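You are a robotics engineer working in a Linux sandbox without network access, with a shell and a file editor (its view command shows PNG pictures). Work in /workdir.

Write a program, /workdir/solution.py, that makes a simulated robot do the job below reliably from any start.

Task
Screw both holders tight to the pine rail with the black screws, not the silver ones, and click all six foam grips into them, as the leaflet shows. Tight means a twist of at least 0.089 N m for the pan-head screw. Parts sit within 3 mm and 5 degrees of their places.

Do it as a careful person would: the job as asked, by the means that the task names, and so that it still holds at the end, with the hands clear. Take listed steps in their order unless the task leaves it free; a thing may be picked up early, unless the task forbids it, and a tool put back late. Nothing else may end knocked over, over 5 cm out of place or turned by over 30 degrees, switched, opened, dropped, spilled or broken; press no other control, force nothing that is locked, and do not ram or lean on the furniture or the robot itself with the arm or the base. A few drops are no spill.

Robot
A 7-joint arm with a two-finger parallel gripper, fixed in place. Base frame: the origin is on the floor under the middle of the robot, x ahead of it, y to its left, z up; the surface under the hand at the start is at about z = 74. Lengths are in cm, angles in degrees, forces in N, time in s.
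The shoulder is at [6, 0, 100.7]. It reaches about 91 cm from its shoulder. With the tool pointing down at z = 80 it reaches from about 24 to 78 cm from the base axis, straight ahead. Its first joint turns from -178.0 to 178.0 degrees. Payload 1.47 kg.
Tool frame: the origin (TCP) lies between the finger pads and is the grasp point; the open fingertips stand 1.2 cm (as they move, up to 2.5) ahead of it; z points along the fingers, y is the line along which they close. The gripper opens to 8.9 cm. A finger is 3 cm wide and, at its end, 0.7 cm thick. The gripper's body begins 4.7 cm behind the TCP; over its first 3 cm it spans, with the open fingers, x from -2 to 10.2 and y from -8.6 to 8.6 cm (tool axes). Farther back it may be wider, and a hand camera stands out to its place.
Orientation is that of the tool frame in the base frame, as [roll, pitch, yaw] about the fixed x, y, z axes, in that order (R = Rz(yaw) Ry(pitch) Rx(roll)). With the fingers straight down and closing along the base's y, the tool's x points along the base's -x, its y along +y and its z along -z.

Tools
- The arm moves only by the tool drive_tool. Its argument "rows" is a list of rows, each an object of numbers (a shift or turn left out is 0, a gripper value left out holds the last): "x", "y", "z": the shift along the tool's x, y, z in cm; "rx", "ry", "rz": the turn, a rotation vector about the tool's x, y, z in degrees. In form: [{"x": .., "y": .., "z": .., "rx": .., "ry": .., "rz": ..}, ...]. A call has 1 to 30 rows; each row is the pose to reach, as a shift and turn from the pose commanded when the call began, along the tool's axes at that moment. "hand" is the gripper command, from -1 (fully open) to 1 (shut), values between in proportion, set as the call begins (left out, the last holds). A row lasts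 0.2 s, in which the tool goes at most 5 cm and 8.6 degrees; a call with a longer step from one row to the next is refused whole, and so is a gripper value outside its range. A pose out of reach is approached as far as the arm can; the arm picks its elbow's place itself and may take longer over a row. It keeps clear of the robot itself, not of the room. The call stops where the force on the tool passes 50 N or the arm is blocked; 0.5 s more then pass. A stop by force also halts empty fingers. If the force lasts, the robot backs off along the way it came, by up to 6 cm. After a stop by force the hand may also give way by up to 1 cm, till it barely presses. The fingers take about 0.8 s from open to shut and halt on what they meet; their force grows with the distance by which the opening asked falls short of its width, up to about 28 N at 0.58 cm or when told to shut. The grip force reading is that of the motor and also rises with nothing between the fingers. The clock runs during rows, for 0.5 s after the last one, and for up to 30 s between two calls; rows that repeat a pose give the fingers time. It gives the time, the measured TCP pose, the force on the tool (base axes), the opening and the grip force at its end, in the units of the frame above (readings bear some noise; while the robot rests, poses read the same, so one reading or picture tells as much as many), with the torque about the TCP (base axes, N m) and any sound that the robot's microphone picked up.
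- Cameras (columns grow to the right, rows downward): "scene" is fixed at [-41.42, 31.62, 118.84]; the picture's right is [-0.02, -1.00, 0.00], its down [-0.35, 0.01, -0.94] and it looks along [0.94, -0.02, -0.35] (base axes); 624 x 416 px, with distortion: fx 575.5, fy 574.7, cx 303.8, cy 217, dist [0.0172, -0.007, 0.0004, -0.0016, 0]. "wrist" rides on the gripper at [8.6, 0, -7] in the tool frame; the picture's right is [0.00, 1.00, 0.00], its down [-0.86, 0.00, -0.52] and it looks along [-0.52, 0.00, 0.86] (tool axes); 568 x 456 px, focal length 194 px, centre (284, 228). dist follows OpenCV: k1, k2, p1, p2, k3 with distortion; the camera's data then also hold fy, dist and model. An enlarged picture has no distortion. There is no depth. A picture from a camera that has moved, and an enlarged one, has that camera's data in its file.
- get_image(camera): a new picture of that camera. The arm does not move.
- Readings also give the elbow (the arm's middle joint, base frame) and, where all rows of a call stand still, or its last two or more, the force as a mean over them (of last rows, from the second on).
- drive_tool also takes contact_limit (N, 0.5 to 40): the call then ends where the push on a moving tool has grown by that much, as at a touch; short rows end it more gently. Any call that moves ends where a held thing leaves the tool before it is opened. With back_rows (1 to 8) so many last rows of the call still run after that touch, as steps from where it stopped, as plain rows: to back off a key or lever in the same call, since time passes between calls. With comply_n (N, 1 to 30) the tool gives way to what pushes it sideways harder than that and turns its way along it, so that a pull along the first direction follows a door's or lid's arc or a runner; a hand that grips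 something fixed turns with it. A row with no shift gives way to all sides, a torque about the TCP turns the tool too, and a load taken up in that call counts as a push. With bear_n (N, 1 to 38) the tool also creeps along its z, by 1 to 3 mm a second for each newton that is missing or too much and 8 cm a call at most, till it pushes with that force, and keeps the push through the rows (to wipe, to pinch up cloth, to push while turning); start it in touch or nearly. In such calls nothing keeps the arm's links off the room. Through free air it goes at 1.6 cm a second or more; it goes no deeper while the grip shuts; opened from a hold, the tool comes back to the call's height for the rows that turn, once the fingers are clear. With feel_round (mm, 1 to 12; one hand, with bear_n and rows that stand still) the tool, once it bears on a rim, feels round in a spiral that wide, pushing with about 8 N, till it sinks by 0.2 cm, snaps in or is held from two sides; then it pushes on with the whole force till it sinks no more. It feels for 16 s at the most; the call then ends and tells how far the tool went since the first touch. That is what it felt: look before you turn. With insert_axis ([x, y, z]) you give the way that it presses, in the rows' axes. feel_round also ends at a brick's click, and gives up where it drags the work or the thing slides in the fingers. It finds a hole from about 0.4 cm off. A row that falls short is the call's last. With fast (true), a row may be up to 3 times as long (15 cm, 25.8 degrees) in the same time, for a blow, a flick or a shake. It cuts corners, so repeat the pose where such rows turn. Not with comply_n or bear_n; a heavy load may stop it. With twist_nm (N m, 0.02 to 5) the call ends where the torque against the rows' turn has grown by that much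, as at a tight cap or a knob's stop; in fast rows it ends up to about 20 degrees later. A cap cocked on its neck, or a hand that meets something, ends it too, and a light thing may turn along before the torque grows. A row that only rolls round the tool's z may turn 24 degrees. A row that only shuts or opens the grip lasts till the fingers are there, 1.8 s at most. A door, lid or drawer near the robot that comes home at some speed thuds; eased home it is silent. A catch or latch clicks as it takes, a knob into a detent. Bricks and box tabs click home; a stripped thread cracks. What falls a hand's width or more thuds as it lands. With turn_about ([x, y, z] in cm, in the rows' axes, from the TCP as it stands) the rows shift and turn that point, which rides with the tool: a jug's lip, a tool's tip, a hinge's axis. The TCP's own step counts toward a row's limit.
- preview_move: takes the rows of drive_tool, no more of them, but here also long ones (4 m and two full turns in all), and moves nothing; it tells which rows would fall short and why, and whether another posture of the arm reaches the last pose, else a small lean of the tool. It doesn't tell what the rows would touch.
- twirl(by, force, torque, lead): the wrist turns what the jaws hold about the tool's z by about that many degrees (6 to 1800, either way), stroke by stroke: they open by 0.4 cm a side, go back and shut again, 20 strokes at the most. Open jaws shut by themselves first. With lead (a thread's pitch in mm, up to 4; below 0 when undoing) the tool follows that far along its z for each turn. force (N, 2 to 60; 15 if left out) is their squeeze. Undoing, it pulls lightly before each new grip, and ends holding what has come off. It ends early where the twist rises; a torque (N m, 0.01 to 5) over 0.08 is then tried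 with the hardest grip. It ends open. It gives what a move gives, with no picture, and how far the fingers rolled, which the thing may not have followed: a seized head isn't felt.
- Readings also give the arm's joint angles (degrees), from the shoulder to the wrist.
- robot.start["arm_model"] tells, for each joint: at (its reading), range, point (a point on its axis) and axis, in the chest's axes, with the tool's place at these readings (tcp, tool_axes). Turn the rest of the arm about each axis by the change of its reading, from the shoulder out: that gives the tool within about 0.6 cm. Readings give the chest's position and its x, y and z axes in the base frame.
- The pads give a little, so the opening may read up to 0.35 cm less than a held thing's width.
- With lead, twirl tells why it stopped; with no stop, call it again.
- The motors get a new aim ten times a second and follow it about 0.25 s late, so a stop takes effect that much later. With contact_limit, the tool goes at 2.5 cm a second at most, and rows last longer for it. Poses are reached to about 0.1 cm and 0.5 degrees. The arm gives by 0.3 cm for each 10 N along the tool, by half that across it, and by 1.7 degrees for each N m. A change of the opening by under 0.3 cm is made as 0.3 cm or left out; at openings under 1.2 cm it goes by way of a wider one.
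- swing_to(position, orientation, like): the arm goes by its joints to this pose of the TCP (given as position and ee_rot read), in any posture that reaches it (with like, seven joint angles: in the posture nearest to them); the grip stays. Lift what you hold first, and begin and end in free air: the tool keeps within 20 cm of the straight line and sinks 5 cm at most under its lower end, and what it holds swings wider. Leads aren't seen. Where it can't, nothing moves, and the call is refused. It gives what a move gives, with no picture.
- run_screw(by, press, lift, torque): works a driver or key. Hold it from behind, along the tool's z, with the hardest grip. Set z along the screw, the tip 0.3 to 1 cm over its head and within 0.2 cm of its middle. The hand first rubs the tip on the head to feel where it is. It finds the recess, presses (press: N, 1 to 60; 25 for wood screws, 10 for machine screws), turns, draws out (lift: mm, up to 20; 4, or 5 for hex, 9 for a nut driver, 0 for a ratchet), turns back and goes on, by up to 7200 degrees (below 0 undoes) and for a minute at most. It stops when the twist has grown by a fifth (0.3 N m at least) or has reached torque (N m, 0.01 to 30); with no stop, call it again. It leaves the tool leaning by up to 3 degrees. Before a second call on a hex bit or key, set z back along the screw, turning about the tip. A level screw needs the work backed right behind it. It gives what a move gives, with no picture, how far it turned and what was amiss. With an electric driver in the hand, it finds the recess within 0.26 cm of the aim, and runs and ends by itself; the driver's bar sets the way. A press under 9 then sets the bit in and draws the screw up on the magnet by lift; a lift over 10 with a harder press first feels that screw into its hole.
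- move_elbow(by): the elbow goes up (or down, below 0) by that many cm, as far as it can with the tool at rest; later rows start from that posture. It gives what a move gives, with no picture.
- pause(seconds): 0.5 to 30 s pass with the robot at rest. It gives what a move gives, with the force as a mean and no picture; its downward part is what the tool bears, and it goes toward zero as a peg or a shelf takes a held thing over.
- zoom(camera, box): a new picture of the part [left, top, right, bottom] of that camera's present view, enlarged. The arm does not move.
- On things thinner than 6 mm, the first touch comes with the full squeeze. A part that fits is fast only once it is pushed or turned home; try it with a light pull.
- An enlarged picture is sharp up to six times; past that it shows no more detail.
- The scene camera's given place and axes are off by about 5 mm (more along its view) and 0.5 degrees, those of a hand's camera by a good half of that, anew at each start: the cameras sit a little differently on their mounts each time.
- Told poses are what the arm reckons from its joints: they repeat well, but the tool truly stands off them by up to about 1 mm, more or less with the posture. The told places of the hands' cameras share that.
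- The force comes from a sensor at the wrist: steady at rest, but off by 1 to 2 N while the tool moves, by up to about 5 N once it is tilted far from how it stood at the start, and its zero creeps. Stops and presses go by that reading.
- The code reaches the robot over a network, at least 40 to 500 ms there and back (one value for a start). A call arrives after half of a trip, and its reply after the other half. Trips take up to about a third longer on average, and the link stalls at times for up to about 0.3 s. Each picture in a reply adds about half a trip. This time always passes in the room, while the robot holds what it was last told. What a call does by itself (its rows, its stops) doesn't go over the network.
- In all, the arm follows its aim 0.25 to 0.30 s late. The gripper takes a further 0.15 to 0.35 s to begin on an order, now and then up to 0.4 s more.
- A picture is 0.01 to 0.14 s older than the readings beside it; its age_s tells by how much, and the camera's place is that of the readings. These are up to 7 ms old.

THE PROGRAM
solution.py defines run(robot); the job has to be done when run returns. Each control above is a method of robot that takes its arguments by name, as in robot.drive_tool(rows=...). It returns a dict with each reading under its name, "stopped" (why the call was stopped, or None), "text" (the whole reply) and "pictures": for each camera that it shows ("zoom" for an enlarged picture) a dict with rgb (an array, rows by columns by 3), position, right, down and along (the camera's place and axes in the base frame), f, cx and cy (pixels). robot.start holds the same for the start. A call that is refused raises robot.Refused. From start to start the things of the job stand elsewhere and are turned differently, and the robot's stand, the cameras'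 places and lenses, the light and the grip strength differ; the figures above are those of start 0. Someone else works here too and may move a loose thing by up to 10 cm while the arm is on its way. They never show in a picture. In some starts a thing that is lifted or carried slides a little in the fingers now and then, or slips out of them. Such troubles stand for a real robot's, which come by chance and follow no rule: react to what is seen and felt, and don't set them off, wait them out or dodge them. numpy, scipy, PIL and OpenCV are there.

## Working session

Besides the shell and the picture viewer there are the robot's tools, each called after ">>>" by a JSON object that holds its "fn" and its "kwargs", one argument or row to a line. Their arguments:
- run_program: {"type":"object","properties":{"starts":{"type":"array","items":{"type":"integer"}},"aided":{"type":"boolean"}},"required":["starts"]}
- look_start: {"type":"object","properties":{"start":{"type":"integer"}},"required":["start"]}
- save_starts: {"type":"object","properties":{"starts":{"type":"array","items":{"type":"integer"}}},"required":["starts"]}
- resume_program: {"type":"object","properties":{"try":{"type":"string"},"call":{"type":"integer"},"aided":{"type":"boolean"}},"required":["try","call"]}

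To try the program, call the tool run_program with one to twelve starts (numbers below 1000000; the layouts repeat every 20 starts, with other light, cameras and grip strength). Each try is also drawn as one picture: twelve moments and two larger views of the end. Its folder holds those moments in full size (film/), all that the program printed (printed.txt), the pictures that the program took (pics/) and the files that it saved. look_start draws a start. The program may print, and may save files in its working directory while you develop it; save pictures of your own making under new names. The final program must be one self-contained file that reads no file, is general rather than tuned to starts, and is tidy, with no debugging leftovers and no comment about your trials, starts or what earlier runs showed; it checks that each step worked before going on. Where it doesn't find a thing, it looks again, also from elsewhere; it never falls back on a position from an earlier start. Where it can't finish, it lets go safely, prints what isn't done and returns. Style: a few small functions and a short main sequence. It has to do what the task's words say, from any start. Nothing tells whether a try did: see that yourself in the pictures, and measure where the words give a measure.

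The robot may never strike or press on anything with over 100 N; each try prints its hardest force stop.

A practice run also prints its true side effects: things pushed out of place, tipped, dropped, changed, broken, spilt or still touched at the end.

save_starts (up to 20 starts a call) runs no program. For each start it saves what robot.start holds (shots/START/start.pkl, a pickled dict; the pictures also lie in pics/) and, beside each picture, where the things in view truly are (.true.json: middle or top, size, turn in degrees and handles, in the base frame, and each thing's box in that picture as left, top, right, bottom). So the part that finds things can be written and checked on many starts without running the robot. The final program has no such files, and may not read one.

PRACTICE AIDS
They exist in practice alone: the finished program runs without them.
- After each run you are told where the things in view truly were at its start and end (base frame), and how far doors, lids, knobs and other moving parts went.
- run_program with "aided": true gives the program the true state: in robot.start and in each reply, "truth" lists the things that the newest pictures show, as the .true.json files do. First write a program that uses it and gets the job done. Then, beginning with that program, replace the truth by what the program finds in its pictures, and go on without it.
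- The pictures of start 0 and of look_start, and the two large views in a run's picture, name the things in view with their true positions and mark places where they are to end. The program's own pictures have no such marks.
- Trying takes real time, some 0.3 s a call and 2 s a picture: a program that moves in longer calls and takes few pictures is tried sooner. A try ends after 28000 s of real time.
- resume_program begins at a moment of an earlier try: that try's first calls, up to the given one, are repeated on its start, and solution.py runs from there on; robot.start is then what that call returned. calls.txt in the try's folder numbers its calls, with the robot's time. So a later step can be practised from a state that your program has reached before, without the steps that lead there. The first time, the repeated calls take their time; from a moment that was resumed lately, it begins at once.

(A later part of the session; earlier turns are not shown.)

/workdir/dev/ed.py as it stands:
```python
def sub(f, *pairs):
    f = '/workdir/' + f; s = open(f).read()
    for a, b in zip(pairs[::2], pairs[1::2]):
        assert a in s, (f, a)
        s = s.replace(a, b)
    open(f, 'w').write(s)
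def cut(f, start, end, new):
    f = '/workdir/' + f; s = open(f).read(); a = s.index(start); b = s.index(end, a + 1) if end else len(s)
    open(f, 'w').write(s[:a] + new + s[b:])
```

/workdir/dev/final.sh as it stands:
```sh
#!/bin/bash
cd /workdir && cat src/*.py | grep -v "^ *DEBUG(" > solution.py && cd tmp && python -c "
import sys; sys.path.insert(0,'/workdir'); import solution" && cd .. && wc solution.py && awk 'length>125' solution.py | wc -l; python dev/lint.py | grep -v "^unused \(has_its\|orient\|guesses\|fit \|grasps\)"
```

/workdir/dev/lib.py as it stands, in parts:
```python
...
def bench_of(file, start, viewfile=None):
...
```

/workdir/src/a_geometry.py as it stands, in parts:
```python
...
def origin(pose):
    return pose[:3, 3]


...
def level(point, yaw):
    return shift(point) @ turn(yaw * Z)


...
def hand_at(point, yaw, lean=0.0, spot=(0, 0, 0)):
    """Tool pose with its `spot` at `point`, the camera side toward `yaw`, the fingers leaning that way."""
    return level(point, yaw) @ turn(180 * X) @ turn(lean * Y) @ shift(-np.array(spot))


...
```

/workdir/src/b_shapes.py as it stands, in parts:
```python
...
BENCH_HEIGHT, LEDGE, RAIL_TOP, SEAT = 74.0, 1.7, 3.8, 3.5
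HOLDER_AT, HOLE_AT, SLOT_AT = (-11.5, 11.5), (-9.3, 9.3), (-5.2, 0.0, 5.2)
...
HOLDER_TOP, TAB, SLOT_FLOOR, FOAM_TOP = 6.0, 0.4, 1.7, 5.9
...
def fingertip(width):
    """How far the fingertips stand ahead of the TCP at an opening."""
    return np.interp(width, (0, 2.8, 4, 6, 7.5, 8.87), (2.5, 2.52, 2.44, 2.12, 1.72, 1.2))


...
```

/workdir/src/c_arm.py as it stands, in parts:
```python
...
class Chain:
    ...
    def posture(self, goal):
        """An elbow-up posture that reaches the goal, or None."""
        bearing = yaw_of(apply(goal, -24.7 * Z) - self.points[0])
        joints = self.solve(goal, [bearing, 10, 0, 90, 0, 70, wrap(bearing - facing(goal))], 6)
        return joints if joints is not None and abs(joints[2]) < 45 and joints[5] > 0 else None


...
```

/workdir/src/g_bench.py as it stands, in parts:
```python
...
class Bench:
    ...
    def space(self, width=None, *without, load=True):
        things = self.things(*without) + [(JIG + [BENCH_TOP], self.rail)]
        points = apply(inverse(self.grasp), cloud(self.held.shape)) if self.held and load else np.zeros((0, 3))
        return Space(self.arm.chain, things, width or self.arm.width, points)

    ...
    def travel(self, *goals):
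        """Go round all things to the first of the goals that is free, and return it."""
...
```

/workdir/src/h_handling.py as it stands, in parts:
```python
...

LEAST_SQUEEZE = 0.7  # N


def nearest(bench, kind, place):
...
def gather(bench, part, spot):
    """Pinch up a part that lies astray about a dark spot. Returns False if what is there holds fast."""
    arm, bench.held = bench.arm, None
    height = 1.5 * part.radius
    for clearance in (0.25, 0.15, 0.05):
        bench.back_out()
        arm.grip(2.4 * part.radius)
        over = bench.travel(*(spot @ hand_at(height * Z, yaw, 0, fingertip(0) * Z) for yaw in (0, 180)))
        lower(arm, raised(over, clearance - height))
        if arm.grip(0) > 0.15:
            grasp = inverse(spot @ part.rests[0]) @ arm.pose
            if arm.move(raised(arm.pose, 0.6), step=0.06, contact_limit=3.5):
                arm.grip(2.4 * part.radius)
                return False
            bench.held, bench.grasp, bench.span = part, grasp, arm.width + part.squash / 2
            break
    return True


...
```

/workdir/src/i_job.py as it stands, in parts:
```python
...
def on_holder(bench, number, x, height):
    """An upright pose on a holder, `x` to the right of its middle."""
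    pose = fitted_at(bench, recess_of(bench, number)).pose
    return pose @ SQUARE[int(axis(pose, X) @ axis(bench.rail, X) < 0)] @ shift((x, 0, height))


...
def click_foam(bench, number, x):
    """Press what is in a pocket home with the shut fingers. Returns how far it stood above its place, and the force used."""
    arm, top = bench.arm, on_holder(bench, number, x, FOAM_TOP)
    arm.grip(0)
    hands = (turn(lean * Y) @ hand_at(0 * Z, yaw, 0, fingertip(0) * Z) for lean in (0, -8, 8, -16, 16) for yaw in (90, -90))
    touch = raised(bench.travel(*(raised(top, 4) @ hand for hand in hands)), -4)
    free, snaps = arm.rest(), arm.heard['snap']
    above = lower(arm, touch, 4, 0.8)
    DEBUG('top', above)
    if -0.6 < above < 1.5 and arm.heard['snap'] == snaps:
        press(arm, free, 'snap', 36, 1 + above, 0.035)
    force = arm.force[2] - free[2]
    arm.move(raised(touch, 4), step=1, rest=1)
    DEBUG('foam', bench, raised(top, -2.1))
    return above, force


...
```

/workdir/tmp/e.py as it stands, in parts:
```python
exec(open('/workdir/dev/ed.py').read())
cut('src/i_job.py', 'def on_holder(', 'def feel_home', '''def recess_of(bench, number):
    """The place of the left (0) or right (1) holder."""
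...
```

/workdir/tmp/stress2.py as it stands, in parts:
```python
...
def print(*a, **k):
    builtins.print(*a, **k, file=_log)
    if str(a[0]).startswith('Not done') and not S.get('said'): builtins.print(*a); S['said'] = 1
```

```bash
cd /workdir && grep -n "STOPPED" runs/145_start151/log.txt | cut -c1-150; awk '/STAGE fit_foam 1 0.0/{f=1} f' runs/145_start151/log.txt | grep -v "scores" | cut -c1-170 | head -90
```

```text
23:    133 STOPPED stopped in row 5: the force on the tool passed its limit at 52 N (the readings are from after the stop); the commanded pose is now 
STAGE fit_foam 1 0.0 call 726 time 1162.1 cpu 52
  fit 733 foam g 2 0.93 [-0.06  0.06  0.01] [-1. -0. -0.] err [-0.    0.02  0.01] tilt 90 yaw -59
  notch [ 0.57  0.05 -0.    0.03]
  take foam grip -1.6 0 False 2.8 4.4 [ 0.  0. -1.]
  fit 736 foam g 1 0.71 [ 0.02 -0.01 -0.01] [ 0.  0. -0.] err [ 0.01  0.02 -0.01] tilt 90 yaw -59
  lowered -0.11
  fit 755 foam g 2 0.89 [-0.01 -0.05  0.03] [180.  -0.  -0.] err [-0.04 -0.02  0.01] tilt 90 yaw -0
  notch [ 0.04  0.69  0.04 -0.19]
  fit 758 foam g 1 0.93 [ 0.01  0.04 -0.  ] [ 0.  0. -0.] err [-0.04 -0.06  0.  ] tilt 90 yaw -0
  lowered 0.03
!! drop foam grip 765 [17. -2. 13.]
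Trouble: the held thing left the tool.
survey 806 leafle -5,17; screwd 41,-2; holder ; foam g -25,29; screw 20,-13 19,-23 33,-22 26,-23;
  top 2.63
  foam err [ 0.51  0.89 -3.45] tilt 62 yaw 7
  top 2.65
  foam err [ 0.51  0.89 -3.45] tilt 62 yaw 7
  top 2.71
  foam err [ 0.51  0.89 -3.45] tilt 61 yaw 7
  top 2.72
  foam err [ 0.51  0.89 -3.45] tilt 61 yaw 7
  top 2.69
  foam err [ 0.51  0.89 -3.45] tilt 61 yaw 7
Trouble: the hand finds no free way.
survey 873 leafle -5,17; screwd 41,-2; holder ; foam g -25,29; screw 19,-23 20,-13 33,-22 26,-23;
  top 2.66
  foam err [ 0.43  0.82 -3.45] tilt 60 yaw 7
  top 2.73
  foam err [ 0.43  0.82 -3.45] tilt 59 yaw 7
  top 2.72
  foam err [ 0.43  0.82 -3.45] tilt 59 yaw 7
  top 2.76
  foam err [ 0.43  0.82 -3.45] tilt 59 yaw 7
  top 2.71
  foam err [ 0.43  0.82 -3.45] tilt 58 yaw 7
Trouble: the hand finds no free way.
survey 939 leafle -5,17; screwd 41,-2; holder ; foam g -25,29; screw 20,-13 19,-23 33,-22 26,-23;
  top 2.73
  foam err [ 0.43  0.82 -3.45] tilt 59 yaw 7
  top 2.74
  foam err [ 0.43  0.82 -3.45] tilt 59 yaw 7
  top 2.72
  foam err [ 0.43  0.82 -3.45] tilt 59 yaw 7
  top 2.75
  foam err [ 0.51  0.74 -3.45] tilt 59 yaw 7
  top 2.72
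  foam err [ 0.51  0.74 -3.45] tilt 59 yaw 7
Trouble: the hand finds no free way.
survey 1003 leafle -5,17; screwd 41,-2; holder ; foam g -25,29; screw 19,-23 20,-13 33,-22 26,-23;
  top 2.68
  foam err [ 0.51  0.74 -3.45] tilt 59 yaw 7
  top 2.7
  foam err [ 0.51  0.74 -3.45] tilt 60 yaw 7
  top 2.77
  foam err [ 0.51  0.74 -3.45] tilt 59 yaw 7
  top 2.72
  foam err [ 0.51  0.74 -3.45] tilt 59 yaw 7
  top 2.68
  foam err [ 0.51  0.74 -3.45] tilt 59 yaw 7
Trouble: the hand finds no free way.
survey 1076 leafle -5,17; screwd 41,-2; holder ; foam g -25,29; screw 19,-23 20,-13 33,-22 26,-23;
  top 2.69
  foam err [ 0.51  0.74 -3.35] tilt 60 yaw 7
  top 2.7
  foam err [ 0.51  0.74 -3.35] tilt 59 yaw 7
  top 2.7
  foam err [ 0.43  0.67 -3.35] tilt 59 yaw 7
  top 2.71
  foam err [ 0.43  0.67 -3.35] tilt 59 yaw 7
  top 2.73
  foam err [ 0.43  0.67 -3.35] tilt 60 yaw 7
Trouble: the hand finds no free way.
survey 1142 leafle -5,17; screwd 41,-2; holder ; foam g -25,29; screw 19,-23 33,-22 20,-13 26,-23;
  top 2.72
  foam err [ 0.43  0.67 -3.35] tilt 59 yaw 7
  top 2.69
  foam err [ 0.43  0.67 -3.35] tilt 60 yaw 6
  top 2.68
  foam err [ 0.43  0.67 -3.35] tilt 60 yaw 6
  top 2.69
  foam err [ 0.43  0.67 -3.35] tilt 59 yaw 6
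  top 2.71
  foam err [ 0.43  0.67 -3.35] tilt 60 yaw 6
Trouble: the hand finds no free way.
survey 1208 leafle -5,17; screwd 41,-2; holder ; foam g -25,29; screw 19,-23 20,-13 33,-22 26,-23;
  top 2.69
  foam err [ 0.43  0.67 -3.35] tilt 59 yaw 6
  top 2.7
  foam err [ 0.43  0.67 -3.35] tilt 59 yaw 6
  top 2.73
```

```bash
cd /workdir && sed -n '/^def hand_at/,/^$/p' src/a_geometry.py && cat > tmp/t4.py <<'E'
exec(open('/workdir/dev/lib.py').read())
import re
seen=set()
for d in sorted(glob.glob('/workdir/runs/1[2-4]*_start*'),reverse=True):
    s=int(d.split('start')[1])
    fs=sorted(glob.glob(d+'/stage*.pkl'),key=lambda f:int(re.findall(r'stage(\d+)',f)[0]))
    if s in seen or not fs: continue
    b=bench_of(fs[-1],s)
    if sum(type(p) is Holder for p in b.fitted)<2: continue
    seen.add(s); b.held=None
    b.fitted=[p for p in b.fitted if type(p) is Holder]
    out=[]
    spots=[(on_holder(b,n,x,FOAM_TOP+.2),Foam) for n in (0,1) for x in SLOT_AT]+[(on_holder(b,n,x+.3*np.sign(x),TAB),Screw) for n in (0,1) for x in HOLE_AT]+[(b.rail@level((x,y,LEDGE),0),Screw) for x in (-25.8,25.8) for y in (-4,4)]
    for spot,k in spots:
        sp=b.space(2.4*k.radius)
        ok=[lean for lean in (0,8,-8,16,-16,24,-24) for yaw in (0,180) if sp.posture(spot@hand_at(1.5*k.radius*Z,yaw,lean,fingertip(0)*Z)) is not None]
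        out.append(ok[0] if ok else None)
    if any(o!=0 for o in out): print(s,origin(b.rail)[:2].round(),out)
print(len(seen))
E
timeout 550 python tmp/t4.py | head -60
```

```text
def hand_at(point, yaw, lean=0.0, spot=(0, 0, 0)):
    """Tool pose with its `spot` at `point`, the camera side toward `yaw`, the fingers leaning that way."""
    return level(point, yaw) @ turn(180 * X) @ turn(lean * Y) @ shift(-np.array(spot))

163 [45. 42.] [0, 0, 0, 0, 0, 0, 0, 0, 0, 0, 0, 0, 0, -8]
161 [52. 35.] [0, 0, 0, 0, 0, 0, 0, 0, 0, 0, 0, 0, 0, None]
160 [60. 21.] [0, 0, 0, 0, 0, 0, 0, 0, 0, 0, 0, 0, 0, 16]
151 [63. 25.] [0, 0, 0, 0, 0, 8, 0, 0, 0, 8, 0, 0, 8, None]
159 [56. 25.] [0, 0, 0, 0, 0, 0, 0, 0, 0, 0, 0, 0, 0, -8]
156 [60. 21.] [0, 0, 0, 0, 0, 0, 0, 0, 0, 0, 0, 0, 0, 16]
154 [56. 25.] [0, 0, 0, 0, 0, 0, 0, 0, 0, 0, 0, 0, 0, 8]
150 [53. 28.] [0, 0, 0, 0, 0, 0, 0, 0, 0, 0, 0, 0, 0, -8]
149 [45. 42.] [0, 0, 0, 0, 0, 0, 0, 0, 0, 0, 0, 0, 0, -8]
148 [57. -7.] [0, 0, 0, 0, 0, 0, 0, 0, 0, 0, 0, 0, 0, -8]
147 [60. 21.] [0, 0, 0, 0, 0, 0, 0, 0, 0, 0, 0, 0, 0, 16]
145 [53. 28.] [0, 0, 0, 0, 0, 0, 0, 0, 0, 0, 0, 0, 0, -8]
143 [45. 42.] [0, 0, 0, 0, 0, 0, 0, 0, 0, 0, 0, 0, 0, -8]
141 [53. 35.] [0, 0, 0, 0, 0, 0, 0, 0, 0, 0, 0, 0, 0, None]
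140 [60. 21.] [0, 0, 0, 0, 0, 0, 0, 0, 0, 0, 0, 0, 0, 16]
136 [60. 21.] [0, 0, 0, 0, 0, 0, 0, 0, 0, 0, 0, 0, 0, 16]
131 [63. 25.] [0, 0, 0, 0, 0, 8, 0, 0, 0, 8, 0, 0, 8, None]
128 [57. -7.] [0, 0, 0, 0, 0, 0, 0, 0, 0, 0, 0, 0, 0, -8]
127 [60. 21.] [0, 0, 0, 0, 0, 0, 0, 0, 0, 0, 0, 0, 0, 16]
125 [52. 28.] [0, 0, 0, 0, 0, 0, 0, 0, 0, 0, 0, 0, 0, -8]
123 [45. 42.] [0, 0, 0, 0, 0, 0, 0, 0, 0, 0, 0, 0, 0, -8]
121 [53. 35.] [0, 0, 0, 0, 0, 0, 0, 0, 0, 0, 0, 0, 0, None]
120 [60. 21.] [0, 0, 0, 0, 0, 0, 0, 0, 0, 0, 0, 0, 0, 16]
210 [52. 28.] [0, 0, 0, 0, 0, 0, 0, 0, 0, 0, 0, 0, 0, -8]
99 [56. 25.] [0, 0, 0, 0, 0, 0, 0, 0, 0, 0, 0, 0, 0, -8]
96 [60. 21.] [0, 0, 0, 0, 0, 0, 0, 0, 0, 0, 0, 0, 0, 16]
95 [60. 28.] [0, 0, 0, 0, 0, 0, 0, 0, 0, 0, 0, 0, -8, 16]
94 [56. 25.] [0, 0, 0, 0, 0, 0, 0, 0, 0, 0, 0, 0, 0, 8]
91 [63. 25.] [0, 0, 0, 0, 0, 8, 0, 0, 0, 8, 0, 0, 8, None]
90 [53. 28.] [0, 0, 0, 0, 0, 0, 0, 0, 0, 0, 0, 0, 0, -8]
89 [45. 42.] [0, 0, 0, 0, 0, 0, 0, 0, 0, 0, 0, 0, 0, -8]
83 [45. 42.] [0, 0, 0, 0, 0, 0, 0, 0, 0, 0, 0, 0, 0, -8]
48
```

```bash
cd /workdir && python - <<'E'
exec(open('/workdir/dev/ed.py').read())
sub('src/h_handling.py',"""        over = bench.travel(*(spot @ hand_at(height * Z, yaw, 0, fingertip(0) * Z) for yaw in (0, 180)))
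""","""        over = bench.travel(*hands)
""","""    height = 1.5 * part.radius
""","""    height = 1.5 * part.radius
    hands = [spot @ hand_at(height * Z, yaw, lean, fingertip(0) * Z) for lean in REACHING for yaw in (0, 180)]
""","""LEAST_SQUEEZE = 0.7  # N
""","""LEAST_SQUEEZE = 0.7  # N
REACHING = (0, -8, 8, -16, 16)  # leans of the hand, for places that it does not reach upright
""")
sub('src/i_job.py',"for lean in (0, -8, 8, -16, 16) for yaw in (90, -90))","for lean in REACHING for yaw in (90, -90))")
E
python dev/rs.py 145_start151/survey0806 "look_over(b); print(attempt(b, fit_foam, 1, 5.2)); tr(b,'foam')"
```

```text
145_start151 806 1287.4
```

>>> {"fn": "resume_program", "kwargs": {
  "try": "145_start151",
  "call": 806,
  "aided": true
}}

```text
start 151: the program ran to its end; ended at 1565 s after 181 calls; force stops 1, the hardest at 52 N; side effects: none; picture: runs/146_start151/film.png
truly, at the start (base frame, cm): three-slot holder middle [40.9, 25.6, 77.0], turned -42.0 degrees; three-slot holder middle [55.7, 7.4, 77.0], turned 6.0 degrees; foam grip middle [37.7, 60.2, 75.3], turned -104.0 degrees; foam grip middle [42.3, 53.2, 75.3], turned -104.0 degrees; foam grip middle [37.4, 43.4, 75.3], turned -120.0 degrees; foam grip middle [40.2, 33.2, 75.3], turned -133.0 degrees; foam grip middle [40.4, 15.8, 75.3], turned 116.0 degrees; foam grip middle [68.1, 34.2, 75.3], turned 105.0 degrees; pan-head screw middle [60.8, -5.7, 74.3], turned 150.0 degrees; pan-head screw middle [70.5, -14.2, 74.3], turned -16.0 degrees; pan-head screw middle [65.9, 12.1, 74.7], turned -107.0 degrees; boxed screw middle [26.8, 37.8, 74.7], turned -147.0 degrees; boxed screw middle [23.7, 40.2, 74.7], turned -88.0 degrees; boxed screw middle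 [24.9, 35.9, 74.7], turned 85.0 degrees; screw carton middle [24.3, 38.0, 74.8], turned -41.0 degrees; boxed screw middle [22.0, 38.5, 74.7], turned -102.0 degrees
truly, at the end (base frame, cm): three-slot holder middle [55.0, 32.7, 80.5], turned -45.0 degrees; three-slot holder middle [71.2, 16.4, 80.5], turned -45.0 degrees; foam grip middle [74.9, 12.8, 81.2], turned -45.0 degrees; foam grip middle [71.2, 16.4, 81.2], turned 136.0 degrees; foam grip middle [67.6, 20.1, 81.2], turned -45.0 degrees; foam grip middle [51.3, 36.4, 81.2], turned 135.0 degrees; foam grip middle [58.7, 29.0, 81.2], turned 135.0 degrees; foam grip middle [55.0, 32.7, 81.2], turned -45.0 degrees; pan-head screw middle [60.8, -5.7, 74.3], turned 150.0 degrees; pan-head screw middle [70.5, -14.2, 74.3], turned -16.0 degrees; pan-head screw middle [64.9, -9.3, 74.3], turned -159.0 degrees; pan-head screw middle [67.5, 0.7, 74.3], turned 105.0 degrees; rack top rail middle [63.1, 24.5, 75.9], turned -45.0 degrees; electric cross screwdriver middle [91.5, -6.2, 89.9], turned -20.0 degrees; way bar (green end pushed in: it drives in; red: o middle [91.3, -6.7, 84.8], slid to 0.5 (shut -0.5, open 0.5); screw block middle [76.2, -9.8, 75.1], turned -45.0 degrees
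truly, parts that move: way bar (green end pushed in: it drives in; red: o slides from -5 (shut) to 5 (open) mm: 5 at the start, 5 to 5 on the way, 5 at the end; electric cross screwdriver shaft turns from 0 (shut) to 360 (open) degrees: 0 at the start, 0 to 0 on the way, 0 at the end
survey 34 leafle -5,17; screwd 41,-2; holder ; foam g -25,29; screw 19,-23 20,-13 33,-22 26,-23;
  foam err [ 0.51  0.89 -3.45] tilt 62 yaw 7
  foam err [ 0.58  0.82 -3.45] tilt 61 yaw 7
  foam err [ 0.51  0.89 -3.45] tilt 61 yaw 7
  foam err [ 0.51  0.89 -3.45] tilt 60 yaw 7
  foam err [ 0.43  0.82 -3.45] tilt 60 yaw 7
Trouble: a foam grip has not clicked.
survey 115 leafle -5,17; screwd 41,-2; holder ; foam g 17,-14; screw 19,-23 33,-22 26,-23 -17,5;
  foam err [ 5.1  -0.04  0.05] tilt 0 yaw 1
  take foam grip -1.6 0 False 2.8 4.4 [-0. -0. -1.]
  inhand err [-0.05 -0.05 -0.05] tilt 0 yaw -0 2.8
  home 0 [-0.01  0.02] -0.26
    176 heard: snap
  foam err [-0.01  0.    0.05] tilt 0 yaw -0
True
   T foam gri [16.66 -0.02  7.25] -45.0 0
   T foam gri [11.5  -0.08  7.25] 136.0 0
   T foam gri [ 6.34 -0.01  7.25] -45.0 0
   T foam gri [-16.71   0.02   7.25] 135.0 0
   T foam gri [-6.25  0.01  7.25] 135.0 0
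   T foam gri [-11.48   0.01   7.25] -45.0 0
```

```bash
cd /workdir && dev/final.sh && cp solution.py dev/final_v4.py && sed -n 1,30p solution.py && sed -n '/^def set_in_recess/,/^def facing_holder/p' solution.py && grep -n -i "debug\|truth\|open(\|pickle" solution.py
```

```text
 1606 10193 78874 solution.py
0
once []
[]
"""Screw two holders to the pine rail and click six foam grips into them.

The hand camera finds the rail, is calibrated on the rail's holes and looks over the bench. The holders go into their
recesses; the black screws are stood in their holes and driven with the electric screwdriver till its clutch clicks;
the foam grips are set into their pockets and pressed till they snap. A step that fails is tried again after a new look.
"""
import contextlib
import itertools
import re
from collections import Counter, namedtuple

import cv2
import numpy as np
from scipy.optimize import least_squares
from scipy.spatial.transform import Rotation

# ---------------------------------------------------------------- geometry
# Lengths are in cm, angles in degrees; a pose is a 4 x 4 matrix.

X, Y, Z = np.eye(3)
inverse, norm = np.linalg.inv, np.linalg.norm


def heading(yaw):
    return np.array([np.cos(np.radians(yaw)), np.sin(np.radians(yaw)), 0.0])


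def yaw_of(vector):
    return np.degrees(np.arctan2(vector[1], vector[0]))

def set_in_recess(bench, recess):
    """Put the held holder into a recess, aiming by the pilot hole on the camera's side."""
    arm = bench.arm
    place = carry(bench, handy(bench, [recess @ half for half in SQUARE[:2]]), (0, -3.6, 1.3))
    look_in_hand(bench, 0.7)
    hole = max((place @ shift(x * X) for x in HOLE_AT), key=lambda hole: origin(hole) @ axis(arm.pose, X))
    off, match = slide_outline(arm.look(origin(hole), 2.5), PILOT_HOLE, hole, 0.6, 1)
    place = shift(off * (match > 0.6)) @ place
    arm.move(raised(place @ bench.grasp, 1.3), step=1)
    feel_home(bench, place, 0.8, (0.07, 0.12), 0.03)
    release(bench)
    return place


def seat_holder(bench, number):
    """Put a holder into its recess, unless one is there."""
    recess = recess_of(bench, number)
    if fitted_at(bench, recess):
        return None
    holder = nearest(bench, Holder, recess)
    upright = bench.inspect(holder)
    for _ in range(5):
        take(bench, holder)
        if not upright:
            lay_out(bench, recess)
            upright = bench.inspect(holder)
            continue
        place = set_in_recess(bench, recess)
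        if not bench.fit(holder, bench.two_views(holder), [place], holder.set_down, 1):
            break
        corners = apply(inverse(place) @ holder.pose, HOLDER[0]) - HOLDER[0]
        if abs(corners).max() < 0.45 and np.ptp(corners[:, 2]) < 0.2 and corners[:, 2].mean() < 0.16:
            holder.shape = SUNK_HOLDER
            return count_as_fitted(bench, holder, level([*holder.pose[:2, 3], recess[2, 3]], holder.yaw()))
    raise Trouble('a holder does not lie flat in its recess')


def facing_holder(bench, point, x, twists):
```

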